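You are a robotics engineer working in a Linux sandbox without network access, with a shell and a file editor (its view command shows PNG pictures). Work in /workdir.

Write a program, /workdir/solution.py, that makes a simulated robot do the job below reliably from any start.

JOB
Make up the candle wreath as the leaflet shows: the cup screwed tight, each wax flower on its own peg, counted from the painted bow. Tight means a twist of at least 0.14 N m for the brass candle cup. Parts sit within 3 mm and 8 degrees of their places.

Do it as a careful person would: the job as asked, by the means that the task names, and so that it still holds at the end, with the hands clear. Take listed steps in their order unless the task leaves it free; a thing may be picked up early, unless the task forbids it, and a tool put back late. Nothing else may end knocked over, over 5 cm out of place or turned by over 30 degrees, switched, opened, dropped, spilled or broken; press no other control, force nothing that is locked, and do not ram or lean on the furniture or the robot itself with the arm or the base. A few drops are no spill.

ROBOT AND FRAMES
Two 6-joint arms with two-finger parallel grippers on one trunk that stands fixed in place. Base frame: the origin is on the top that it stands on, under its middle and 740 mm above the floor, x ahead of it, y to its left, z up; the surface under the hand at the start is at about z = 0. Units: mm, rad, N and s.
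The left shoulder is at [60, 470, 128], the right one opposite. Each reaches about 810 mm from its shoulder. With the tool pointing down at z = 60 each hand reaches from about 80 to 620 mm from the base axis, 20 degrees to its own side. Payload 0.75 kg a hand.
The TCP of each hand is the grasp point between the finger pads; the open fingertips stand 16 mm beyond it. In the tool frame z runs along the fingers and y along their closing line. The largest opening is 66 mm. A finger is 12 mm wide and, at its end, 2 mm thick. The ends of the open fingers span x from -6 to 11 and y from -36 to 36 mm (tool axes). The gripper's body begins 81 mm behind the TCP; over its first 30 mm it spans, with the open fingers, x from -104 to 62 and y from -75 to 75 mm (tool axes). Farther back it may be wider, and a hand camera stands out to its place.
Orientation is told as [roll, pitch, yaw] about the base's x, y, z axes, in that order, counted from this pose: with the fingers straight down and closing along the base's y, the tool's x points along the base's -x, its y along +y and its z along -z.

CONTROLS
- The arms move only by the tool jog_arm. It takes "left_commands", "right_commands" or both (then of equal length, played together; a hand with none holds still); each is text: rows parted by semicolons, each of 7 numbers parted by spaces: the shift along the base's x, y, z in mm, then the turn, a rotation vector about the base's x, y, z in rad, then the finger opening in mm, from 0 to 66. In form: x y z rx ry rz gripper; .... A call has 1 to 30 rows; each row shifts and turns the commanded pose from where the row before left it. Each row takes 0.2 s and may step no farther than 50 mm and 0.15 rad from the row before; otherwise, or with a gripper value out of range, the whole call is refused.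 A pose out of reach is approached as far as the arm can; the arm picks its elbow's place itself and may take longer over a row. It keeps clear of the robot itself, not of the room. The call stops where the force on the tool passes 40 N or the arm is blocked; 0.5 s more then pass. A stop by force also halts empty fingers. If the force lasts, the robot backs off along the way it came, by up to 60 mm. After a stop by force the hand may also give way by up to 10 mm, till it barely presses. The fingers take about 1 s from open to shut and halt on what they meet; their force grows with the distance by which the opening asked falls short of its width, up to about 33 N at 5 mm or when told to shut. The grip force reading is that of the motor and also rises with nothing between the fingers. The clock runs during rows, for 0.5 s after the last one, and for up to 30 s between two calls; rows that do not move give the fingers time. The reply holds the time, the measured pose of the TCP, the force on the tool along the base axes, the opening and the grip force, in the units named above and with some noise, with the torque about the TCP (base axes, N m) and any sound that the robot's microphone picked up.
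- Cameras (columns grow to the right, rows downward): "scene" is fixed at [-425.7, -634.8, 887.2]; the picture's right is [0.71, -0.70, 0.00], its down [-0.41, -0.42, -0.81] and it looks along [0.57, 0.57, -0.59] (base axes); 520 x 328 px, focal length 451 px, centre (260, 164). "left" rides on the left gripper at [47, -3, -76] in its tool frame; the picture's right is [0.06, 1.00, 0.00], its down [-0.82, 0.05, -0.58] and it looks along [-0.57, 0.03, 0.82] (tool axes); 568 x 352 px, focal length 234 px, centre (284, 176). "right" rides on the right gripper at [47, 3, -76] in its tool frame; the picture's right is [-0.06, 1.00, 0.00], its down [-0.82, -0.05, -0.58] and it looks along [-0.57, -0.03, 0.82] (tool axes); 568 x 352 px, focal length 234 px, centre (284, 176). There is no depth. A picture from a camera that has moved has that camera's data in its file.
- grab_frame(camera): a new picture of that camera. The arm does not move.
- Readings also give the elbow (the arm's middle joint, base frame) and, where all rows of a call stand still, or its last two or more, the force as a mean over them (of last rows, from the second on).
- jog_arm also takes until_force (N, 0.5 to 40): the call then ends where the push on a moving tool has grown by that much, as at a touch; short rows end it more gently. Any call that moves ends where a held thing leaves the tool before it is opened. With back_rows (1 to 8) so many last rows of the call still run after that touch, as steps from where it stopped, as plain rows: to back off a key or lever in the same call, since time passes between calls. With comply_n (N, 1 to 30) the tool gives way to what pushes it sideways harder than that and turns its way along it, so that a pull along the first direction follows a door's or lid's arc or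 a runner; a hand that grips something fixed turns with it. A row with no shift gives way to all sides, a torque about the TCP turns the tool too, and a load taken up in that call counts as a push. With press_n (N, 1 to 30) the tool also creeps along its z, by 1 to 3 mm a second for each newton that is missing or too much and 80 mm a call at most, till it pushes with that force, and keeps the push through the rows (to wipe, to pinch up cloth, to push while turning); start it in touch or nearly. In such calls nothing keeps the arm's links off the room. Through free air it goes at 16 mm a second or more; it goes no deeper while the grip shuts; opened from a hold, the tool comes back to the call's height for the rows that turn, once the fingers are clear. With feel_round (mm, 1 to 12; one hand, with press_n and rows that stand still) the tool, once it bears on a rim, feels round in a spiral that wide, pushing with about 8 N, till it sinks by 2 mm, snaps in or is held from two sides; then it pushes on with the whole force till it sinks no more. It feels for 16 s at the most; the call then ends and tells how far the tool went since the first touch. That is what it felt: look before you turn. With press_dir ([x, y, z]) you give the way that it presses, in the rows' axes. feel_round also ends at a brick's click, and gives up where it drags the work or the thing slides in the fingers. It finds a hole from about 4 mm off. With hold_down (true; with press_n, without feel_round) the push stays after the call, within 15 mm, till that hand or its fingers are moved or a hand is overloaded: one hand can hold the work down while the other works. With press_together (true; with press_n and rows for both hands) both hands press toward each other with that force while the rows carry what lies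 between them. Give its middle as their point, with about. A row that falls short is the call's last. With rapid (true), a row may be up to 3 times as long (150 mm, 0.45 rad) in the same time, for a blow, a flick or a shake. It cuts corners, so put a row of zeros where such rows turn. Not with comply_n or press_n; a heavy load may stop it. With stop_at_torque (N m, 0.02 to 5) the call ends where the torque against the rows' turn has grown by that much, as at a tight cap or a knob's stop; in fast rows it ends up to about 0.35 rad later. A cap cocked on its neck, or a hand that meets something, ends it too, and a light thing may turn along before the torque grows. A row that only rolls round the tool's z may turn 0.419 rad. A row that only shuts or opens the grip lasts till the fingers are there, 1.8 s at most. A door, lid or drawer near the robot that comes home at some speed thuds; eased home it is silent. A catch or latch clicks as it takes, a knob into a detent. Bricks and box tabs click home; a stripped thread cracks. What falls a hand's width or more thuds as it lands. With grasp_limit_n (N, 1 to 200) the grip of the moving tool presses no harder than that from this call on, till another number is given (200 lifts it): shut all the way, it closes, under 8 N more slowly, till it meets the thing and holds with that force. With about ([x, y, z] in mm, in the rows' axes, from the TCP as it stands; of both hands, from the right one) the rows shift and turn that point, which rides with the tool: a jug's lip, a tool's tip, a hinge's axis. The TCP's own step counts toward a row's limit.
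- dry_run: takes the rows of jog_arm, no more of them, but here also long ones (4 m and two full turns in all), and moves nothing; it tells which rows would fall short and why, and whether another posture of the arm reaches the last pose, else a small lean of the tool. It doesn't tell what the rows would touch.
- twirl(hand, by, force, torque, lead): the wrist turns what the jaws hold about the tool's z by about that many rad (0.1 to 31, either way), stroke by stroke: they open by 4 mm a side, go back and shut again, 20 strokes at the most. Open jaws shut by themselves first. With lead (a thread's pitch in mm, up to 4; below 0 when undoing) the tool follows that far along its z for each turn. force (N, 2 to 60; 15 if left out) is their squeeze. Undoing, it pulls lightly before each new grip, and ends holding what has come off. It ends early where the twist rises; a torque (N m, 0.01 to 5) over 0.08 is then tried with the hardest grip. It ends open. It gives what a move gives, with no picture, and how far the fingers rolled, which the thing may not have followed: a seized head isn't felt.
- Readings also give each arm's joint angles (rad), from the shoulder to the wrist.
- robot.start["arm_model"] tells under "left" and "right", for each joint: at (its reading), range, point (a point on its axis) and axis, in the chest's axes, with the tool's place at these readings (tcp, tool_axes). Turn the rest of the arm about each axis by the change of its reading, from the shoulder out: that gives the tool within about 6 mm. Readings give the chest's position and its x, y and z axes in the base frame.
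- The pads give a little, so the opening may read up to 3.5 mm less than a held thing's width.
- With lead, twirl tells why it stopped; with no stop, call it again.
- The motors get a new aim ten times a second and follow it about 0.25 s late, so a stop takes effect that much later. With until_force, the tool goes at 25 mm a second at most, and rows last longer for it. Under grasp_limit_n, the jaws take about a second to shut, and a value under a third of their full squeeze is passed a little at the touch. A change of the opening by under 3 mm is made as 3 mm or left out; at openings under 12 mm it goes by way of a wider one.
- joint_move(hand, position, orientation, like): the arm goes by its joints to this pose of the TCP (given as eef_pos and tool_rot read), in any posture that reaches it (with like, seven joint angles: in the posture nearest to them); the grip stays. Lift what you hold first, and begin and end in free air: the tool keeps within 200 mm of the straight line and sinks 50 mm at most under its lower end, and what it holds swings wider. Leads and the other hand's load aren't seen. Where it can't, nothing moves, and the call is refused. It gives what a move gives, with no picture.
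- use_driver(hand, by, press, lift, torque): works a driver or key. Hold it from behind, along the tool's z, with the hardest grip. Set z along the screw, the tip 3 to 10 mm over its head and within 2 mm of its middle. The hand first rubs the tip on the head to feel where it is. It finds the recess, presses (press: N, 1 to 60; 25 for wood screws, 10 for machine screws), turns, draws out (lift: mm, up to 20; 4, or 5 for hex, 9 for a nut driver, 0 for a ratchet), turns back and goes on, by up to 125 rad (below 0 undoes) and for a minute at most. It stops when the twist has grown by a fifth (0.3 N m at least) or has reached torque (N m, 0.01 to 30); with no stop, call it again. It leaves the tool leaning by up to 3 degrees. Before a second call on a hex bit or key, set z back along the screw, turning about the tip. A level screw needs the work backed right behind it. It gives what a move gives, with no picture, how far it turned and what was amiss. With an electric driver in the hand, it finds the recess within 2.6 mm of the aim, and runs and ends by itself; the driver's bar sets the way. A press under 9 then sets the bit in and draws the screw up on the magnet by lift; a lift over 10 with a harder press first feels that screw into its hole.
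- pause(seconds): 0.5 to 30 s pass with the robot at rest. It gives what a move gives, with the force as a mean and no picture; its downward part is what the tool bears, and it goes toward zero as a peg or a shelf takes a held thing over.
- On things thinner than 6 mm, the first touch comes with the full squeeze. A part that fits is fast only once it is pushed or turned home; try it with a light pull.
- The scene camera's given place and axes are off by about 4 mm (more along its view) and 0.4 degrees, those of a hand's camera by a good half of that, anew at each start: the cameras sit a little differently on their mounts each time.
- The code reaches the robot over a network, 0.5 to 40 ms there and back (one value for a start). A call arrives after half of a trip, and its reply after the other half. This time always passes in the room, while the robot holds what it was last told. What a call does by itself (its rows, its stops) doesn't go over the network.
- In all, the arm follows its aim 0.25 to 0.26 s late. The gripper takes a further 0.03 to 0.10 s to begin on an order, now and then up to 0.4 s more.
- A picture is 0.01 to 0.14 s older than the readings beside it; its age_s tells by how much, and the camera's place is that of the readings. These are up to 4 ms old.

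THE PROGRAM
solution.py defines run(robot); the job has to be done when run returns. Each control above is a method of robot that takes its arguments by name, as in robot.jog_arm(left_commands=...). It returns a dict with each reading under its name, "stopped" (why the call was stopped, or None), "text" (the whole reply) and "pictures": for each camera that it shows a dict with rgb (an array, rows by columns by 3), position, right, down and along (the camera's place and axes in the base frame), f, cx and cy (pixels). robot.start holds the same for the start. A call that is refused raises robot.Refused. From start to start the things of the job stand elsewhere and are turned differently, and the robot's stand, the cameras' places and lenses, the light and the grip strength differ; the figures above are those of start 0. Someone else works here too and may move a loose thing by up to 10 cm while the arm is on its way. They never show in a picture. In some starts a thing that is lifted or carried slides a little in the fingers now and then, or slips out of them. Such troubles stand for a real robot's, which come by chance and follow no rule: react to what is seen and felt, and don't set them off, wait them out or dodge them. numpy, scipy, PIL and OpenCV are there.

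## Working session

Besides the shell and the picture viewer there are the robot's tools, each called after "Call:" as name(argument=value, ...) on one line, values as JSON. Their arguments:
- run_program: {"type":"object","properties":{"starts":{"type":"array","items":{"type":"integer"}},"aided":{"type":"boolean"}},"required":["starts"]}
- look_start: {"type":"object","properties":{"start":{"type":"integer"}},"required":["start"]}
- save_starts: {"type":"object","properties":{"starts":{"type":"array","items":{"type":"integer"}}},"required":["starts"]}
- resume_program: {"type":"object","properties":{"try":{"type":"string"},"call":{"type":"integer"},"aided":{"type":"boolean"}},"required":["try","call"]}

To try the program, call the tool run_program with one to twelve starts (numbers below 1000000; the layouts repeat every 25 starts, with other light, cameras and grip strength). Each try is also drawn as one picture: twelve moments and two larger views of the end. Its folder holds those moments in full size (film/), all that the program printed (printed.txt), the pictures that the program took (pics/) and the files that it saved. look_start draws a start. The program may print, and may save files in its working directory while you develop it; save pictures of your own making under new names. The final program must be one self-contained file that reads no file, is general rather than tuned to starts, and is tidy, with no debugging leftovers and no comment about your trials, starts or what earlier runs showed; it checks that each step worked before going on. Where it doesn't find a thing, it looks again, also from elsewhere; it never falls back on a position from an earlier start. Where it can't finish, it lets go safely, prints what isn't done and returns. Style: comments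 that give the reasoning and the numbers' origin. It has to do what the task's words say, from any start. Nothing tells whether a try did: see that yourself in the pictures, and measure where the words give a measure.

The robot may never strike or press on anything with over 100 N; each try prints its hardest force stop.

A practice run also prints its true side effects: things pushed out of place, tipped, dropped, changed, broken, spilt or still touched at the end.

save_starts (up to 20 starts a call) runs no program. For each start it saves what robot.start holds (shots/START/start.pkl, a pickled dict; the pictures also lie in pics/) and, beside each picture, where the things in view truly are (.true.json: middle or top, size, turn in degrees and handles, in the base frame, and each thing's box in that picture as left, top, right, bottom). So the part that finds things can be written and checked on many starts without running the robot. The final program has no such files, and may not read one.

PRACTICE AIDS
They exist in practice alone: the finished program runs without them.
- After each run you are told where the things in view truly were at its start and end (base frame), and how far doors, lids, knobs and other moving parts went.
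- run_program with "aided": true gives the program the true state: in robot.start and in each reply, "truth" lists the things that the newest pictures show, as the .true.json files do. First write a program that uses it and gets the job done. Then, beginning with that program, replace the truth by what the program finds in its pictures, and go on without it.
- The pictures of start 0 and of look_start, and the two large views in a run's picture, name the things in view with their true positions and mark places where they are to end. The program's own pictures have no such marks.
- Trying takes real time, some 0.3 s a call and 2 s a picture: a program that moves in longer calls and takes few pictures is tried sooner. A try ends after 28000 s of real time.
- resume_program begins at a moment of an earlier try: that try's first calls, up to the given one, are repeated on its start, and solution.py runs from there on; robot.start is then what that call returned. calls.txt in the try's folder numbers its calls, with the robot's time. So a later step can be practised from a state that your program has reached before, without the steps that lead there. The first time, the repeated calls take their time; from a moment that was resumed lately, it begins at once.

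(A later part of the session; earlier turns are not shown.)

```bash
cd /workdir; cat src/e_arm.py src/f_plan.py
```

```text
# ------------------------------------------------------------------ the arms

def finger_points(opening, side):
    """One finger in the tool's frame: a pyramid that widens from its tip."""
    return np.array([(2 + across * (5 + 0.32 * up), side * (opening / 2 + outer * (3 + 0.42 * up)), 16 - up)
                     for up in (0, 5, 10, 15, 20, 26, 32, 40, 50, 62, 75) for across in (-1, 0, 1) for outer in (0, 1)])


# The gripper's body with its camera, and the wrist behind it.
BODY = np.array([(x, side * y, z) for z in (-81, -130) for side in (-1, 1)
                 for x, y in ((-104, 0), (-104, 35), (-75, 55), (-45, 75), (0, 75), (45, 75), (62, 25), (62, 0))]
                + list(circle(45, -220, 8)))


def hand_points(opening):
    return np.r_[finger_points(opening, 1), finger_points(opening, -1), BODY]


OPEN_HAND = hand_points(66.0)


class Setback(Exception):
    """A step didn't work. The job then makes the hand safe, looks again and tries anew."""


class Load:
    """A part in the fingers, and the seat that it is meant for. It is measured while it still stands:
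    that gives its foot in the tool's frame, and the tool's lean at which it is upright."""

    def __init__(self, seat, planned, view, foot):
        self.seat, self.kind, self.planned = seat, seat.kind, planned
        self.lean = yaw_and_lean(view.tool)[1]
        axes = tool_pose([0, 0, 0], 0, self.lean)[:3, :3].T  # on lifting, it lines up with the pads
        self.foot = carry(inverse(view.tool), foot + UP * self.kind.face) - axes[:, 2] * self.kind.face
        self.outline = carry(frame(axes, self.foot), self.kind.outline)
        self.tries = 3  # at its seat, before it is put aside and taken up anew

    def tool_pose(self, foot, yaw):
        pose = tool_pose(foot, yaw, self.lean)
        return shifted(pose, -pose[:3, :3] @ self.foot)


class Arm:
    """Moves one arm to true poses, allowing for its joints' zeros and friction."""

    # How far each joint trails its command while it turns, in rad (half the dead band at a reversal).
    TRAIL = np.array([0.003, 0.009, 0.006, 0.0012, 0.0028, 0.0025])
    REACH = 600.0  # from shoulder to wrist; the straight arm has 606

    def __init__(self, robot, hand, calibration):
        self.robot, self.hand, self.calibration = robot, hand, calibration
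        self.side = 1 if hand == "left" else -1
        self.slots = slice(0, 12) if hand == "left" else slice(12, 24)
        self.link = Linkage(robot.start, hand)
        self.trail = np.zeros(6)
        self.opening = 66.0
        self.load = None
        self.parked = False
        self.take(robot.start)
        self.aim = self.reading[:3, :3]  # the commanded orientation
        self.mount = inverse(self.reading) @ camera_pose(robot.start["pictures"][hand])

    def take(self, reply):
        self.reply = reply
        rotation = Rotation.from_euler("xyz", reply[self.hand + "_tool_rot"]).as_matrix() @ TOOL_DOWN
        self.reading = frame(rotation, reply[self.hand + "_eef_pos"])
        self.joints = self.link.joints(self.reading)
        self.width = reply[self.hand + "_width"]

    @property
    def zeros(self):
        return self.calibration.state[self.slots][:6]

    @property
    def pose(self):
        return self.link.pose(self.joints + self.zeros)

    @property
    def shape(self):
        hand = hand_points(max(self.width, self.opening))
        return np.r_[hand, self.load.outline] if self.load else hand

    def holds(self, kind):
        """The pads give up to 3.5 mm, and a flower's petals make it a little uneven."""
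        return self.opening == 0 and abs(self.width + 1.5 - 2 * kind.radius) < 5

    def lens(self, state):
        """The camera's pose in the tool's frame under a state of the calibration."""
        return nudged(self.mount, state[self.slots][6:])

    def camera(self, joints, state):
        return self.link.pose(joints + state[self.slots][:6]) @ self.lens(state)

    def view(self, picture):
        """A picture from this hand's camera as it stands."""
        view = View(picture, self.camera(self.joints, self.calibration.state))
        view.joints, view.tool = self.joints, self.pose
        return self.masked(view, self.width, 2)

    def blank(self):
        """A view in the tool's frame, to foresee what a pose will show."""
        view = View(self.robot.start["pictures"][self.hand], self.mount)
        view.tool = np.eye(4)
        return self.masked(view, self.width if self.load else 66, 8)

    def masked(self, view, width, margin):
        for side in (-1, 1):
            view.hide(carry(view.tool, finger_points(width, side)), margin)
        view.between = view.free.copy()  # with the load still in it
        if self.load:
            view.hide(carry(view.tool, self.load.outline), margin + 5)
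        return view

    def sight(self, row):
        """The ray through this row of the picture's middle, in the camera's frame."""
        picture = self.robot.start["pictures"][self.hand]
        return np.array([0, (row - picture["cy"]) / picture["f"], 1])

    def lookout(self, pose, target, rise, row):
        """The pose `rise` mm higher, shifted so that the target shows in this row of the picture."""
        camera = shifted(pose, UP * rise) @ self.lens(self.calibration.state)
        ray = camera[:3, :3] @ self.sight(row)
        return shifted(pose, UP * rise + target - camera[:3, 3] - ray * (target[2] - camera[2, 3]) / ray[2])

    # Paths are straight in (heading, radius, height, yaw less heading, lean) about the shoulder.
    # They then swing round the pedestal and keep the wrist's roll within its range.

    def heading(self, point):
        return np.arctan2(point[1] - self.link.shoulder[1], point[0] - self.link.shoulder[0])

    def polar(self, pose):
        yaw, lean = yaw_and_lean(pose)
        heading = self.heading(pose[:3, 3])
        return np.array([heading, flat(pose[:3, 3] - self.link.shoulder), pose[2, 3], wrap(yaw - heading), lean])

    def within_reach(self, pose, reach=REACH):
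        out = about(2, self.heading(pose[:3, 3]))[:, 0]
        for _ in range(4):
            pose = shifted(pose, -out * max(0.0, self.link.stretch(pose) - reach))
        return pose

    def pose_at(self, polar):
        heading, radius, z, yaw, lean = polar
        place = self.link.shoulder * [1, 1, 0] + about(2, heading)[:, 0] * radius + UP * z
        for share in (1, 0.8, 0.6, 0.4, 0.2, 0):  # less lean where the wrist's pitch would end
            pose = self.within_reach(tool_pose(place, heading + yaw, lean * share))
            if self.link.joints(pose)[4] - self.zeros[4] < self.link.high[4] - 0.05:
                break
        return pose

    def path(self, corners, step=38.0):
        poses = []
        for start, end in zip(corners, corners[1:]):
            heading, radius, z, yaw, lean = end - start
            length = np.linalg.norm([heading * max(start[1], end[1]), radius, z])
            count = int(np.ceil(max(length / step, np.hypot(abs(yaw) + abs(heading), lean) / 0.13) - 0.01))
            poses += [self.pose_at(start + (end - start) * (k + 1) / count) for k in range(count)]
        return poses

    def strain(self, pose):
        """0 for an easy posture; 1 at the edge of what the arm does well."""
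        q = self.link.joints(pose)
        return max(0.0, (self.link.stretch(pose) - 555) / 43, (0.6 - q[4]) / 0.3, (q[4] - 1.9) / 0.22,
                   (abs(q[5]) - 2.5) / 0.35, (q[2] - 1.0) / 0.25, (-0.6 - q[1]) / 0.4)

    def points(self, pose, shape):
        """The hand's shape at this pose, with the elbow's corner, which stands out behind the upper arm."""
        q = self.link.joints(pose)
        elbow = self.link.shoulder + about(2, q[0]) @ about(1, q[1] - 0.2) @ UP * 300
        return np.r_[carry(pose, shape), [elbow + [0, 50, 0]]]

    def anchor(self):
        """Rows only ever add to a command that isn't told. A joint move sets it to a known pose."""
        self.aim, self.trail = self.reading[:3, :3], np.zeros(6)
        self.take(self.robot.joint_move(
            hand=self.hand, position=self.reading[:3, 3].tolist(), like=list(self.reply[self.hand + "_joint angles"]),
            orientation=Rotation.from_matrix(self.aim @ TOOL_DOWN).as_euler("xyz").tolist()))

    def jog(self, rows, **options):
        """Plays rows of shifts and turns. A stop is a setback."""
        counts = [int(max(np.linalg.norm(row[:3]) / 49.5, np.linalg.norm(row[3:]) / 0.148)) + 1 for row in rows]
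        rows = [row / count for row, count in zip(rows, counts) for _ in range(count)]
        for first in range(0, len(rows), 30):
            text = "; ".join(" ".join(f"{v:.5f}" for v in (*row, self.opening)) for row in rows[first:first + 30])
            self.take(self.robot.jog_arm(**{self.hand + "_commands": text}, **options))
            for row in rows[first:first + 30]:
                self.aim = turn(row[3:]) @ self.aim
            if self.reply["stopped"]:
                self.trail, self.aim = np.zeros(6), self.reading[:3, :3]  # a stop puts the command where the arm is
                raise Setback(self.reply["stopped"])

    def drive(self, path):
        """Goes through joint readings. Rows add to the command, which leads each joint by its trail,
        and is tipped against the arm's sag; that tilt turns with the waist, not with the tool."""
        joints, trail, aim, rows = self.joints, self.trail, self.aim, []
        command = self.link.pose(joints + trail)
        sag = about(2, -joints[0]) @ aim @ command[:3, :3].T @ about(2, joints[0])
        for goal in path:
            turning = np.abs(goal - joints) > 0.0005
            trail = np.where(turning, np.sign(goal - joints) * self.TRAIL, trail)
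            joints = np.where(turning, goal, joints)
            before, command = frame(aim, command[:3, 3]), self.link.pose(joints + trail)
            aim = about(2, joints[0]) @ sag @ about(2, -joints[0]) @ command[:3, :3]
            rows.append(gap(before, frame(aim, command[:3, 3])))
        self.jog(rows)
        self.trail = np.clip(joints + trail - self.joints, -self.TRAIL, self.TRAIL)

    def follow(self, poses):
        """Goes through true poses and comes to rest."""
        self.drive([self.link.joints(pose) - self.zeros for pose in poses + poses[-1:]] or [self.joints])

    def move(self, goal):
        self.follow(self.path([self.polar(self.pose), self.polar(goal)], step=20.0))

    def move_over(self, goal, height):
        """Comes to rest that high over the goal, and turned like it to within 1.5 degrees if it can."""
        for _ in range(3):
            self.move(shifted(goal, UP * height))
            if np.linalg.norm(gap(self.pose, goal)[3:]) < 0.026:
                break

    def miss(self, goal, point=(0, 0, 0)):
        return carry(goal, point) - carry(self.pose, point)

    def sidestep(self, shift, point):
        """A row that shifts a point of the tool sideways. The heavy joints stick and jump, so a small
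        shift is left to the wrist's light ones."""
        if flat(shift) > 4:
            return np.r_[shift[:2], np.zeros(4)]
        q = self.joints + self.zeros
        used = np.eye(6)[[3 if abs(np.sin(q[4])) > 0.5 else 0, 4]]
        lever = np.array([self.miss(self.link.pose(q + joint * 1e-4), point)[:2] / 1e-4 for joint in used])
        return gap(self.link.pose(self.joints), self.link.pose(self.joints + np.linalg.solve(lever.T, shift[:2]) @ used))

    def press(self, force, rows, step=np.zeros(6), **options):
        """Creeps down until it pushes with that force, and makes a step meanwhile. Returns how far it sank."""
        height, joints = self.pose[2, 3], self.joints
        self.jog([step] + [np.zeros(6)] * (rows - 1), press_n=force, press_dir=[0, 0, -1], **options)
        self.trail = np.where(np.abs(self.joints - joints) > 0.002, np.sign(self.joints - joints) * self.TRAIL, self.trail)
        return height - self.pose[2, 3]

    def lower(self, goal, point, until):
        """Steers a point of the tool down to `until` mm over its goal, or till it bears. Returns its height.
        Joints that keep turning one way trail evenly, so corrections on the way down hold to half a mm."""
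        idle = 0
        while idle < 8 and (miss := self.miss(goal, point))[2] < -until:
            rows = int(np.clip((-miss[2] - until) / 2.5, 1, 4))  # about 2 mm for each
            idle = idle + rows if self.press(3, rows, self.sidestep(0.8 * miss, point)) < 0.4 else 0
        return -self.miss(goal, point)[2]

    def bear(self, force):
        """Presses down until it sinks no more."""
        for _ in range(6):
            if self.press(force, 6) < 0.6:
                break

    def roll(self, angle):
        """A row that turns the last joint alone, clockwise as the tool sees it."""
        return np.r_[0, 0, 0, self.aim[:, 2] * angle]

    @property
    def twist(self):
        """The last joint's torque, its own friction included."""
        return -float(self.reading[:3, 2] @ self.reply[self.hand + "_wrist_torque"])

    def grip(self, opening):
        self.opening = opening
        self.jog([np.zeros(6)])


# ------------------------------------------------------------------ planning

LEANS = (0.0, 0.15, -0.15, 0.3, -0.3, 0.45, -0.45)
LOOK_RISE = 58.0  # from this far above a place the fingertips and load clear a rose even if the arm sags
STROKE = 2.6  # the wrist rolls from this far back to this far forward
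HOPELESS = 20.0  # a cost from which on a plan isn't tried


def route(room, arm, goal):
    """Poses that take the hand's shape to the goal: up, across and down, drawn in or raised if need be."""
    start, end = arm.polar(arm.pose), arm.polar(goal)
    posts, shape = room.posts(), arm.shape
    floor = max(room.cruise - (shape @ pose[2, :3]).min() for pose in (arm.pose, goal))
    best = None
    for rise, inner, outer in ((0, 0, 900), (0, 300, 900), (0, 0, 480), (50, 300, 420), (100, 330, 360), (160, 360, 360)):
        corners = [start]
        for corner, order in ((start, 1), (end, -1)):
            raised = np.r_[corner[:2], max(corner[2], floor), corner[3:]]
            drawn = np.r_[corner[0], np.clip(corner[1], inner, outer), raised[2] + rise, corner[3:]]
            corners += [raised, drawn][::order]
        between = arm.path(corners[1:])
        room_left = min([min(room.clearance(arm.points(pose, shape), posts), (1.3 - arm.strain(pose)) * 100)
                         for pose in between], default=np.inf)
        if best is None or room_left > best[0] + 3:
            best = room_left, corners + [end]
        if room_left > 10:
            break
    return arm.path(best[1])


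def stance(room, arm, foot, kind, lean, thing):
    """The yaw at which this arm best takes up or sets down a part at `foot`, which is that of
    `thing`, a loose part or a seat. Returns its cost and the yaw."""
    shape, posts = hand_points(kind.opening if isinstance(thing, Part) else kind.release), room.posts(thing)
    posts = posts[np.hypot(*(posts[:, :2] - foot[:2]).T) - posts[:, 2] < 260]
    yaws = sorted(np.linspace(-2.7, 2.7, 55), key=lambda yaw: abs(yaw - room.swing))
    if thing is CUP_SEAT:  # upright, and wound back for the first stroke
        yaws = [STROKE] if lean == 0 else []
    if thing is CANDLE_SEAT and lean > 0:  # the candle's foot would hide the ring from the camera
        yaws = []
    best = (np.inf, 0.0)
    for yaw in yaws:
        cost = 0.2 * abs(yaw - room.swing) + 8 * lean**2
        if cost >= best[0]:
            break
        pose = tool_pose(foot + UP * kind.grip, arm.heading(foot) + yaw, lean)
        looks = [arm.lookout(pose, foot, rise, row) for rise, row in ((LOOK_RISE, 35), (90, 85))]
        strain = max(arm.strain(pose), arm.strain(looks[0]) - 0.3)
        if strain < 1 and (cost := cost + 4 * strain**2) < best[0]:
            room_left = min(room.clearance(arm.points(each, shape), posts) for each in [pose] + looks)
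            best = min(best, (cost + max(0.0, 8 - room_left) ** 2 / 4, arm.heading(foot) + yaw))
    return best


def free_spot(room, kind, users):
    """The bare place on the table that suits these (arm, lean) best."""
    posts = room.posts()
    spots = [np.array([x, y, 0.0]) for x in range(100, 520, 25) for y in range(-350, 375, 25)]
    spots = [spot for spot in spots if room.clearance(spot[None] - UP * 60, posts) > kind.radius + 35]
    spots.sort(key=lambda spot: sum((flat(spot - arm.link.shoulder) - 400) ** 2 for arm, _ in users))
    return min(spots[:24:2], key=lambda spot: sum(stance(room, arm, spot, kind, lean, Part(kind, spot))[0] for arm, lean in users))
```

```bash
cd /workdir; cat src/h_work.py
```

```text
# ------------------------------------------------------------------ the job

class Job(Lookout):
    def __init__(self, robot):
        super().__init__(robot)
        self.users = list(itertools.product(self.arms, LEANS))
        self.tight = False
        self.wound = 0.0  # how far the cup has been turned on its thread, in rad
        self.idling = []  # the wrist's torque while the cup ran freely
        self.setbacks = dict.fromkeys(SEATS, 0)
        self.failed = []  # the (seat, (arm, lean)) with which a part couldn't be taken up
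        self.scene = None  # where a part was last reached for, or lost

    # ---- taking up

    def straddle(self, arm, kind, foot, yaw, lean, rise):
        """Brings the open fingers down on either side of a part."""
        grasp = tool_pose(foot + UP * kind.grip, yaw, lean)
        arm.move_over(grasp, rise)
        height = arm.lower(grasp, (0, 0, 0), 1.2)
        self.note("straddle", -arm.miss(grasp), gap(arm.pose, grasp)[3:] * 57)
        if height > 6:  # the table may be met that much early; a part's top is higher
            raise Setback(f"the fingers met something on their way down to the {kind.name}")

    def shut(self, arm, kind):
        arm.grip(0)
        if not arm.holds(kind):
            arm.grip(kind.opening)
            raise Setback(f"the fingers didn't close on the {kind.name}")

    def pick(self, arm, part, lean, seat):
        room, kind = self.room, part.kind
        arm.opening = kind.opening
        # The first look is from a height that is safe whatever has been moved, the second from close by.
        for rise, row in ((room.cruise + 16 - kind.grip, 85), (LOOK_RISE + 4 * (kind is CANDLE), 65)):
            foot = part.foot
            cost, yaw = stance(room, arm, foot, kind, lean, part)
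            if cost > HOPELESS:
                raise Setback(f"there is no room round the {kind.name}")
            self.travel(arm, arm.lookout(tool_pose(foot + UP * kind.grip, yaw, lean), foot + UP * kind.face, rise, row))
            above = self.look(arm)
            self.notice(above)
            seen, agreement = measure_part(above, kind, part.foot)
            self.note("above", cost, part.foot - foot, part.credit, agreement)
            if agreement < 0.5:
                room.refuted.append(part)
                room.forget(part)
            if agreement < 0.5 or flat(part.foot - foot) > 15:
                raise Setback(f"the {kind.name} isn't where it was")
        foot = seen
        self.straddle(arm, kind, foot, yaw, lean, rise)

        # The arm's height may be a few mm out. Two sights from different sides tell by how much;
        # after that, one slanting sight tells where the shut fingers have pushed the part.
        beside = self.look(arm)
        seeming, agreement = (measure_in_depth if kind.rims else measure_part)(beside, kind, foot)
        if not kind.rims:
            slopes = [ray / ray[2] for ray in (foot + UP * kind.face - view.pose[:3, 3] for view in (above, beside))]
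            apart = slopes[1] - slopes[0]
            seeming = foot + slopes[0] * np.clip((foot - seeming) @ apart / (apart @ apart), -6, 6)
        self.note("beside", seeming - foot, agreement)
        if agreement < 0.45:
            raise Setback(f"the {kind.name} isn't between the fingers")
        height = foot[2] + 0.6 * (seeming[2] - foot[2])  # the sights are little surer than the arm
        arm.lower(tool_pose(np.r_[seeming[:2], height + kind.grip], yaw, lean), (0, 0, 0), 3.0)
        self.shut(arm, kind)
        held = self.look(arm)
        seeming, agreement = measure_part(held, kind, seeming)
        arm.load = Load(seat, lean, held, np.r_[seeming[:2], height])
        self.note("held", arm.load.foot, agreement, arm.width)
        room.forget(part)
        room.handled = True

    def placing_costs(self, seat):
        """For each (arm, lean) the cost of setting the part down, and the cost from which on it is better
        handed over by way of the table: a second grasp is worth avoiding, but not at any price."""
        costs = {user: stance(self.room, user[0], self.room.foot(seat), seat.kind, user[1], seat)[0] for user in self.users}
        return costs, min(costs.values()) + 3

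    def fetch(self, seat):
        """Takes up a part for this seat."""
        room, kind = self.room, seat.kind
        if not any(part.kind is kind for part in room.loose):
            self.search()
        parts = sorted((part for part in room.loose if part.kind is kind), key=lambda part: -part.credit)[:room.wanted(kind)]
        if not parts:
            raise Setback(f"no {kind.name} is in sight")
        placing, relay = self.placing_costs(seat)
        cost, part, (arm, lean) = min(((stance(room, user[0], part.foot, kind, user[1], part)[0] + min(placing[user], relay)
                                        + 2 * self.failed.count((seat, user)), part, user)
                                       for part in parts for user in self.users), key=lambda plan: plan[0])
        self.note("PLAN", seat.name, arm.hand, lean, cost, "direct" if placing[arm, lean] <= relay else "relay")
        self.scene = part.foot
        if cost > HOPELESS:
            raise Setback(f"no hand can take the {kind.name} to its seat")
        self.failed.append((seat, (arm, lean)))
        self.pick(arm, part, lean, seat)
        self.failed.pop()

    # ---- setting down

    def bring(self, arm, foot, thing, rise):
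        """Takes the load over a place so that the camera sees that past it. Returns the view and the yaw."""
        load = arm.load
        cost, yaw = stance(self.room, arm, foot, load.kind, load.planned, thing)
        if cost > HOPELESS:
            raise Setback(f"there is no room to set the {load.kind.name} down")
        target, row = (self.room.board[:3, 3] + UP * CUP.height, 50) if thing in (RING_SEAT, CANDLE_SEAT) else (foot, 35)
        self.travel(arm, arm.lookout(load.tool_pose(foot, yaw), target, rise, row))
        return self.look(arm), yaw

    def check_load(self, arm, view):
        """One picture can't tell which way a load has slid, so it is then put aside and taken up anew.
        The garland behind it can fake a slide, so that is believed three times at most."""
        load, free = arm.load, view.free
        foot, view.free = carry(view.tool, load.foot), view.between
        seen, agreement = measure_part(view, load.kind, foot)
        view.free = free
        self.note("slide", (seen - foot) @ view.tool[:3, :3], agreement, arm.width)
        if (flat(seen - foot) > 3.5 or agreement < 0.35) and self.setbacks[load.seat] < 3:
            load.tries = 0
            raise Setback(f"the {load.kind.name} has slid in the fingers")

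    def set_down(self, arm, foot, yaw, rise, entry):
        """Lowers the load onto a place until it bears. Returns how high its foot is over the place."""
        goal, point = arm.load.tool_pose(foot, yaw), arm.load.foot
        arm.move_over(goal, rise)
        arm.lower(goal, point, entry + 1)  # from there on a correction would drag the work
        self.note("hover", -arm.miss(goal, point), gap(arm.pose, goal)[3:] * 57)
        arm.bear(3)
        self.note("down", -arm.miss(goal, point))
        if 2.5 < -arm.miss(goal, point)[2] < entry + 2:  # a part that is a little aside sticks on the chamfer
            arm.bear(8)
        self.note("firm", -arm.miss(goal, point))
        if not arm.holds(arm.load.kind):
            raise Setback(f"the {arm.load.kind.name} has slipped out")
        return -arm.miss(goal, point)[2]

    def seek_cup(self, arm, foot, yaw, lead):
        """The candle is through the ring but on the cup's rim. Dragged over that, it would tip in the fingers
        and jam in the ring. So it hops round, first along `lead`, low enough to take the ring along."""
        for radius in (3.2, 5.5):  # the chamfers catch it from about 2.5 mm
            for offset in sorted(circle(radius, 0, 7), key=lambda offset: -offset @ lead):
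                height = self.set_down(arm, foot + offset, yaw, 18, 12.5)
                if not CANDLE_SEAT.slack < height < 19:
                    return height
        return height

    def let_go(self, arm):
        kind, arm.load = arm.load.kind, None
        arm.grip(kind.release)

    def put_aside(self, arm, taker):
        """Stands the load on a bare place, where `taker` (arm, lean) can take it up."""
        kind = arm.load.kind
        part = Part(kind, free_spot(self.room, kind, [(arm, arm.load.planned), taker]))
        view, yaw = self.bring(arm, part.foot, part, self.room.cruise)
        self.notice(view)
        if self.room.clearance(part.foot[None], self.room.posts()) < kind.radius + 20:
            raise Setback("the bare place has been taken")
        self.set_down(arm, part.foot, yaw, 50, 0)
        self.let_go(arm)
        self.room.loose.append(part)

    def sight_seat(self, arm, seat, rise):
        """Measures the seat past the load, from the posture in which that will go down.
        Returns its place, the hand's yaw, and the way from there to where the garland suggests it."""
        room = self.room
        for _ in range(3):
            before = room.foot(seat)
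            view, yaw = self.bring(arm, before, seat, rise)
            self.check_load(arm, view)
            place, agreement, share = find_board(view, room, place_of(room.board), (24, 24, 0))
            self.note("board", place - place_of(room.board), agreement, share)
            foot = find_seat(view, level_pose(*place, BOARD_TOP), seat) if agreement > 0.4 else None
            if foot is None:
                break
            self.note("seat", foot - before, foot[:2] - carry(level_pose(*place), seat.place)[:2])
            room.board = shifted(room.board, foot - before)
            if flat(foot - before) < 6:
                return foot, yaw, carry(level_pose(*place, BOARD_TOP), seat.place) - foot
        raise Setback("the board isn't where it was")

    def place(self, arm, seat):
        room, rise = self.room, LOOK_RISE + 4 if seat is not CUP_SEAT else 45
        # Where it bears on a rim instead of going in, it is lifted and tried again, then a little to each side.
        for offset in [np.zeros(3)] * 2 + list(circle(2.0, 0, 3)) * (seat is not CANDLE_SEAT):
            foot, yaw, lead = self.sight_seat(arm, seat, rise)
            height = self.set_down(arm, foot + offset, yaw, rise, seat.entry)
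            if seat is CANDLE_SEAT and seat.slack < height < 19:
                height = self.seek_cup(arm, foot, yaw, lead)
            if height < -8:
                raise Setback("the board isn't where it was")
            if height < seat.slack:
                break
        else:
            arm.load.tries = 0
            raise Setback(f"the {seat.kind.name} didn't go down onto its seat")
        room.fitted.append(seat)
        if seat is CUP_SEAT:
            arm.load, self.wound = None, 0.0
            self.screw(arm, holding=True)
        else:
            self.let_go(arm)

    def deliver(self, arm):
        """Takes the load to its seat, or else to where it can be taken there from."""
        load = arm.load
        placing, relay = self.placing_costs(load.seat)
        self.scene = None
        if load.tries and placing[arm, load.planned] <= relay:
            load.tries -= 1
            self.place(arm, load.seat)
            self.inspect()
        else:
            self.put_aside(arm, min(placing, key=placing.get))

    # ---- screwing

    def regrip(self, arm, roll):
        """Lets go of the cup, winds the wrist back to `roll` and takes the cup again where it now stands."""
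        foot = self.room.board[:3, 3] + UP * max(0.0, CUP_SEAT.place[2] - self.wound / (2 * np.pi))  # 1 mm a turn
        yaw = arm.heading(foot) - roll
        arm.grip(66)
        if flat(arm.pose[:3, 3] - foot) < 15:
            arm.move(shifted(arm.pose, UP * 30))
        else:
            self.travel(arm, tool_pose(foot + UP * (CUP.grip + 30), yaw))
        arm.move_over(tool_pose(foot + UP * CUP.grip, yaw), 30)
        seen, agreement = measure_part(self.look(arm), CUP, foot)
        self.note("regrip", seen - foot, agreement)
        if agreement < 0.9:
            raise Setback("the cup isn't where it was")
        self.room.board = shifted(self.room.board, seen - foot)
        self.straddle(arm, CUP, seen, yaw, 0, 30)
        self.shut(arm, CUP)

    def stroke(self, arm):
        """Turns the cup on as far as the wrist goes. True if it meets resistance before that.
        A light push keeps the board from turning along."""
        while (left := STROKE - arm.joints[5]) > 0.1:
            step = 0.145 if self.wound < 22 else 0.06  # slowly over the last of the thread's four turns
            before = arm.joints[5]
            try:
                arm.jog([arm.roll(step)] * min(18, round(left / step)), press_n=4, press_dir=[0, 0, -1], stop_at_torque=0.08)
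                self.idling.append(arm.twist)
            except Setback:
                return True
            finally:
                self.wound += arm.joints[5] - before
        return False

    def tighten(self, arm):
        """Turns on in small steps, bearing down on the board, until the twist is well over what is asked.
        The reading scatters by 0.04 N m, so three in a row are averaged."""
        twists = []
        arm.press(6, 6, hold_down=True)
        for _ in range(20):
            arm.press(6, 4, arm.roll(0.025), hold_down=True)
            twists.append(arm.twist - np.median(self.idling or [0.1]))
            self.note("tighten", arm.joints[5], twists[-1], arm.pose[2, 3])
            if len(twists) > 2 and np.mean(twists[-3:]) > 0.22:
                return arm.pose[2, 3] > BOARD_TOP + 18  # fingertips that rub on the board would add to the twist
        return False

    def screw(self, arm, holding):
        for _ in range(8):
            if not holding:
                self.regrip(arm, -STROKE)
            resisted, holding = self.stroke(arm), False
            self.note("stroke", self.wound, resisted, arm.pose[:3, 3] - self.room.board[:3, 3], np.array(self.idling[-2:]))
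            if resisted:
                self.regrip(arm, -1.0)
                self.tight = self.tighten(arm)
                if self.tight:
                    return arm.grip(66)
        raise Setback("the cup doesn't get tight")

    # ---- checking and going on

    def sits(self, view, seat):
        """False if the view shows that this part isn't on its seat. From this far, 6.5 mm can be told."""
        room, foot = self.room, self.room.foot(seat)
        held_fast = self.tight if seat is CUP_SEAT else seat is RING_SEAT and CANDLE_SEAT in room.fitted
        if held_fast or view.share(seat.kind.outline + foot) < 0.8:
            return True
        seen, agreement = measure_part(view, seat.kind, foot)
        self.note("inspect", seat.name, seen - foot, agreement)
        # The bare cup's rims pass for a faint ring.
        return agreement > (1.15 if seat is RING_SEAT else 0.45) and flat(seen - foot) < 6.5

    def inspect(self):
        """Checks the fitted parts. One that two views miss on its seat counts as loose again."""
        room = self.room
        doubted = room.fitted
        for swing in (0.0, 1.5):
            view = self.review(swing)
            doubted = [seat for seat in doubted if not self.sits(view, seat)]
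            if not doubted:
                return
        room.fitted = [seat for seat in room.fitted if seat not in doubted]
        if RING_SEAT in doubted:  # it may still lie on the cup, where `notice` doesn't look
            foot, strength = fit_rims(view, RING, room.foot(RING_SEAT), 20.0)
            room.loose += [Part(RING, foot)] * int(strength > 1.15)
        self.notice(view)
        raise Setback("not on its seat: " + ", ".join(seat.name for seat in doubted))

    def next_seat(self):
        """The leaflet's order; of the flowers, those far from the arms first, while there is most room."""
        for stage in ([CUP_SEAT], PEG_SEATS, [RING_SEAT], [CANDLE_SEAT]):
            left = [seat for seat in stage if seat not in self.room.fitted or seat is CUP_SEAT and not self.tight]
            if left:
                return max(left, key=lambda seat: (-self.setbacks[seat], min(
                    flat(self.room.foot(seat) - arm.link.shoulder) for arm in self.arms)))

    def recover(self):
        """After a setback: lets go of what isn't a load, and looks at what has become of things."""
        for arm in self.arms:
            if arm.load and not arm.holds(arm.load.kind):
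                arm.load, self.scene = None, arm.pose[:3, 3] * [1, 1, 0]
            if arm.opening == 0 and not arm.load:
                arm.grip(min(66.0, arm.width + 12))
        self.inspect()
        if not any(arm.load for arm in self.arms):
            self.search(near=self.scene)
        self.scene = None

    def work(self):
        self.prepare()
        self.note('map',[(p.kind.name,p.foot[:2].round(),round(p.credit,1)) for p in self.room.loose])
        troubled = False
        for _ in range(120):
            holder = next((arm for arm in self.arms if arm.load), None)
            seat = holder.load.seat if holder else self.next_seat()
            if seat is None or self.setbacks[seat] > 7:
                return
            self.room.swing = (0.0, 0.0, 1.2, -1.2)[self.setbacks[seat] % 4]
            try:
                if troubled:
                    self.recover()
                elif holder:
                    self.deliver(holder)
                elif seat in self.room.fitted:
                    placing, _ = self.placing_costs(seat)
                    self.screw(min(placing, key=placing.get)[0], holding=False)
                else:
                    self.fetch(seat)
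                troubled = False
            except (Setback, self.robot.Refused) as setback:
                self.note("SETBACK", setback)
                print(f"{seat.name}: {setback}")
                self.setbacks[seat] += 1
                troubled = True

    def finish(self):
        """Stands down whatever is still held, takes the hands away and tells what isn't done."""
        for arm in self.arms:
            for _ in range(3):
                with suppress(Setback, self.robot.Refused):
                    if arm.load and arm.holds(arm.load.kind):
                        self.put_aside(arm, (arm, arm.load.planned))
                    if arm.opening == 0:
                        arm.load = None
                        arm.grip(min(66.0, arm.width + 12))
                    self.park(arm)
        undone = [seat.name for seat in SEATS if seat not in self.room.fitted] + ["the cup's tightening"] * (not self.tight)
        print("Not done: " + "; ".join(undone) if undone else "The wreath is made up.")


def run(robot):
    job = Job(robot)
    try:
        job.work()
    except (Setback, robot.Refused) as trouble:
        print(trouble)
    job.finish()
```

```bash
cd /workdir; cat exp_base.py exp.py lib.py ed.py mk.sh brief.sh brief2.sh; ls runs | tail -12
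```

```text
import pickle, traceback, sys
np.set_printoptions(precision=2,suppress=True,linewidth=190,threshold=100000)
class Spy:
    def __init__(s,robot): s.r=robot; s.start=robot.start; s.Refused=robot.Refused; s.truth=robot.start.get('truth'); s.n=0; s.t=0; s.known={}; s.pic=None
    def __getattr__(s,name):
        def call(**kw):
            r=getattr(s.r,name)(**kw); s.n+=1; s.t=r.get('t',s.t)
            if name=='grab_frame': s.truth=r.get('truth'); s.pic=r['pictures'][kw['camera']]
            else:
                odd=[l for l in r['text'].split('\n') if not l.startswith(('t:','left_','right_','chest','left joints','right joints','every row'))]
                if odd or r['stopped']: LOG.write(f"   # {s.n} {name} {r.get('t')} {r['stopped']} {odd}\n")
            return r
        return call
def true_leaflet(T):
    t=[t for t in T if 'leaflet' in t['name']]
    if not t: return None
    t=t[0]; P=level_pose(*t['centre'][:2],np.radians(t['yaw']+90)); return shifted(P,-96*P[:3,0])
def true_board(T):
    t=[t for t in T if 'board' in t['name']]
    return np.r_[t[0]['centre'][:2],np.radians(t[0]['yaw']-90)] if t else None
def true_kind(t):
    for k in KINDS[::-1]:
        if t['name'].endswith(k.name): return k
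def fmt(w):
    return f'{w:.2f}' if isinstance(w,(float,np.floating)) else str(w)
class Exp(Job):
    def __init__(s,robot):
        Job.__init__(s,Spy(robot)); s.log=[]; s.tag=''
    def note(s,*w):
        LOG.write(f'{s.robot.n:4d} {s.robot.t:6.1f} v{len(s.log)-1} '+' '.join(map(fmt,w))+'\n'); LOG.flush()
        if s.log: s.log[-1]['tag']+=' '+str(w[0])
        if w[0] in ('stroke','regrip','tighten') and AIDED:
            a=[a for a in s.arms if not a.parked][0]
            if w[0]!='regrip': s.robot.grab_frame(camera=a.hand)
            s.tell('cup','board')
        if w[0] in ('hover','slide','held','firm') and AIDED and any(a.load for a in s.arms):
            a=[a for a in s.arms if a.load][0]
            if w[0] in('hover','firm'): s.robot.grab_frame(camera=a.hand)
            s.judge(a)
    def judge(s,a):
        k=a.load.kind; p=carry(a.pose,a.load.foot); t=s.true(k.name,p); b=true_board(s.robot.truth)
        if t is None or b is None: return
        c=np.array(t['centre']); d=min([c-carry(level_pose(*b,20),q.place) for q in SEATS if q.kind is k],key=flat)
        LOG.write(f"          truth: off seat {d[:2]} foot z {t['foot_top_z'][0]} (est {p[2]:.1f}) tilt {t['tilt']} board {b*[1,1,57.3]} F {a.reply[a.hand+'_force']}\n")
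    def record(s,hand,**kw):
        p=dict(s.robot.pic); p['rgb']=cv2.imencode('.png',np.asarray(p['rgb']))[1]
        s.log.append(dict(tag=s.tag,hand=hand,pic=p,truth=s.robot.truth,state=s.calibration.state.copy(),t=s.robot.t,n=s.robot.n,board=s.room.board,leaflet=s.room.leaflet,
            fitted=[SEATS.index(q) for q in s.room.fitted],loose=[(q.kind.name,q.foot,q.credit) for q in s.room.loose],**kw))
    def look(s,arm):
        v=Job.look(s,arm); L=arm.load
        s.record(arm.hand,joints=arm.joints.copy(),width=arm.width,pose=v.pose.copy(),tool=arm.pose,reading=arm.reading.copy(),angles=arm.reply[arm.hand+'_joint angles'],load=L and dict(kind=L.kind.name,foot=L.foot,lean=L.lean,outline=L.outline)); return v
    def glance(s):
        try: Job.glance(s)
        finally: s.record('scene')
    def true(s,n,near=None):
        T=[t for t in s.robot.truth or [] if t['name'].endswith(n)]
        if near is not None: T.sort(key=lambda t:flat(np.array(t['centre'][:2])-near[:2]))
        return T[0] if T else None
    def show(s,a,*msg):
        s.note(*msg,'p',a.pose[:3,3],'q6',a.joints[5],'F',a.reply[a.hand+'_force'],'M',a.reply[a.hand+'_wrist_torque'],'w',a.width,a.reply[a.hand+'_grasp_force'])
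    def tell(s,*names,near=None):
        T=[(n,s.true(n,near)) for n in names]
        LOG.write('          truth '+' '.join(f"{n} {t['centre']} yaw {t['yaw']} tilt {t['tilt']} z {t['foot_top_z'][0]}" for n,t in T if t)+'\n')
def run(robot):
    global LOG,AIDED
    LOG=open('log.txt','w'); AIDED='truth' in robot.start
    x=Exp(robot)
    try: experiment(x)
    except Exception: traceback.print_exc(file=sys.stdout)
    LOG.close()
    pickle.dump(dict(start=robot.start,log=x.log,extra=getattr(x,'extra',None),state=x.calibration.state,spread=x.calibration.spread),open('log.pkl','wb'))
TRACE=False
_jog=Arm.jog
def traced(a,rows,**o):
    q0=a.joints.copy(); pt=a.load.foot if a.load else np.zeros(3); p0=carry(a.pose,pt)
    try: _jog(a,rows,**o)
    finally: LOG.write(f"      j{len(rows):2d} {o.get('press_n','-')} asked {np.round(np.sum(rows,0)[:3],1)} got {np.round(carry(a.pose,pt)-p0,1)} z {carry(a.pose,pt)[2]:.1f} dq {np.round((a.joints-q0)*1e3).astype(int)} F {np.round(a.reply[a.hand+'_force']).astype(int)} w {a.width}\n")
Arm.jog=traced
def verdict(x):
    a=x.looker(x.room.board[:3,3]); x.review(); T=x.robot.truth; b=true_board(T); out=[]
    for seat in SEATS:
        f=carry(level_pose(*b,20),seat.place); t=x.true(seat.kind.name,f)
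        if t is None: out.append((99,99,99,seat.name)); continue
        z={CUP_SEAT:20,RING_SEAT:46,CANDLE_SEAT:34.5}.get(seat,20)
        out.append((flat(np.array(t['centre'])-f),abs(t['foot_top_z'][0]-z),t['tilt'],seat.name))
    m=np.max([o[:3] for o in out],0); s=f"VERDICT off {m[0]:.1f} z {m[1]:.1f} tilt {m[2]:.0f} "+str([o[3] for o in out if o[0]>2.5 or o[1]>1.5 or o[2]>4][:3])
    print(s); LOG.write(s+'\n')
def experiment(x):
    x.work()
    if AIDED: verdict(x)
    x.finish()
import glob,pickle,time,sys
exec(''.join(open(f).read() for f in sorted(glob.glob('/workdir/src/*.py'))))
from mont import mont
np.set_printoptions(precision=2,suppress=True,linewidth=190)
def true_leaflet(T):
    t=[t for t in T if 'leaflet' in t['name']]
    if not t: return None
    t=t[0]; P=level_pose(*t['centre'][:2],np.radians(t['yaw']+90)); return shifted(P,-96*P[:3,0])
def true_board(T):
    t=[t for t in T if 'board' in t['name']]
    return np.r_[t[0]['centre'][:2],np.radians(t[0]['yaw']-90)] if t else None
def load(run):
    D=pickle.load(open(f'/workdir/runs/{run}/log.pkl','rb'))
    for l in D['log']: l['pic']['rgb']=cv2.imdecode(l['pic']['rgb'],1)
    return D
def true_kind(t):
    for k in KINDS[::-1]:
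        if t['name'].endswith(k.name): return k
class Fake:
    def __init__(s,start): s.start=start
def job_of(D):
    j=Job(Fake(D['start'])); j.calibration.state=D['state']; j.calibration.spread=D['spread']; return j
def view_of(j,l,final=True):
    if l['hand']=='scene': return View(l['pic'],camera_pose(l['pic']))
    a=j.arms[HANDS.index(l['hand'])]; a.width=l['width']; a.joints=l['joints']
    j.calibration.state=l['state']; v=a.view(l['pic'])
    if not final: v.pose=l['pose']
    if l.get('load') and final: v.hide(carry(v.tool,l['load']['outline']),7)
    return v
import io,contextlib,os
def recal(D):
    """job with calibration against the true board"""
    j=job_of(D); old=D['state'].copy(); O=[]
    for l in D['log']:
        if l['tag'] in('calibrate','survey'):
            v=view_of(j,l); O.append((l,v,*find_pegs(v,level_pose(*old[24:],20),8)))
    c=j.calibration; c.__init__(); tb=true_board(D['log'][0]['truth']); c.state=old.copy(); c.state[24:]=tb; c.spread[24:,24:]=np.diag([.3,.3,.005])**2
    with contextlib.redirect_stdout(io.StringIO()):
        for l,v,n,px in O: c.learn(j.arms[HANDS.index(l['hand'])],v,n,px)
    j.room.board=level_pose(*tb,20)
    for l in D['log']:
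        if true_leaflet(l['truth']) is not None: j.room.leaflet=true_leaflet(l['truth'])
    return j
def runs(pat): return [os.path.basename(r) for r in sorted(glob.glob('/workdir/runs/'+pat))]
def bgr(l): return cv2.cvtColor(l['pic']['rgb'],cv2.COLOR_RGB2BGR)
def pics(run,idx,out='v/a.png',cols=3,crop=None,scale=1):
    D=load(run); L=D['log']
    I=[bgr(L[i]) if crop is None else bgr(L[i])[crop[0]:crop[1],crop[2]:crop[3]] for i in idx]
    mont(I,out,cols,scale,labels=[f"{i} {L[i]['tag']}" for i in idx])
def sub(f,a,b,n=1):
    f='/workdir/'+f; s=open(f).read(); assert s.count(a)>=1,(f,a); open(f,'w').write(s.replace(a,b) if n==0 else s.replace(a,b,n))
def cut(f,a,b,new=''):
    """replaces from the start of a up to the start of b"""
    f='/workdir/'+f; s=open(f).read(); i=s.index(a); k=s.index(b,i+1) if b else len(s); open(f,'w').write(s[:i]+new+s[k:])
cat src/*.py exp_base.py exp.py > solution.py
# brief.sh run from to
awk "/$2/,/${3:-NEVER}/" runs/$1/log.txt | grep -vE "^      j|above|board \[.*\] 0\.[0-9]+ 0\.[0-9]+$" | sed -E 's/^ *[0-9]+ +[0-9.]+ v[0-9]+ //; s/ board \[[^]]*\] F.*//; s/ +/ /g; s/truth: off seat/T/g; s/foot z/z/g; s/\[ /[/g; s/ \]/]/g; s/([0-9]\.[0-9])[0-9]/\1/g' | awk '/PLAN/{printf "\n%s\n",$0;next}{printf "%s | ",$0}'
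# brief2.sh run from [n]: compact log from the n-th line that matches
grep -vE "^      j|above|inspect|search|straddle| board \[[^]]*\] 0\.[0-9]+ [01]\.[0-9]+$" runs/$1/log.txt | awk "/$2/{n++} n>=${3:-1}" | sed -E 's/^ *[0-9]+ +[0-9.]+ v([0-9]+) (seat|SETBACK)/v\1 \2/; s/^ *[0-9]+ +[0-9.]+ v[0-9]+ //; s/ board \[[^]]*\] F.*//; s/ +/ /g; s/truth: off seat/T/g; s/foot z/z/g; s/\[ /[/g; s/ \]/]/g; s/([0-9]\.[0-9])[0-9]/\1/g; s/# [0-9]+ jog_arm [0-9.]+ (stopped in row [0-9]+ \([a-z]+ hand\): )?([^;]*);.*(first touch[^]]*\]).*/#\2 \3/; s/(hover|down|firm) \[[^ ]+ [^ ]+ ([^]]+)\].*/\1 \2/' | awk '/PLAN/{printf "\n%s\n",$0;next}{printf "%s | ",$0}'
033_start120
033_start121
034_start200
034_start201
034_start202
034_start203
034_start205
034_start206
034_start207
034_start215
034_start219
034_start220
```

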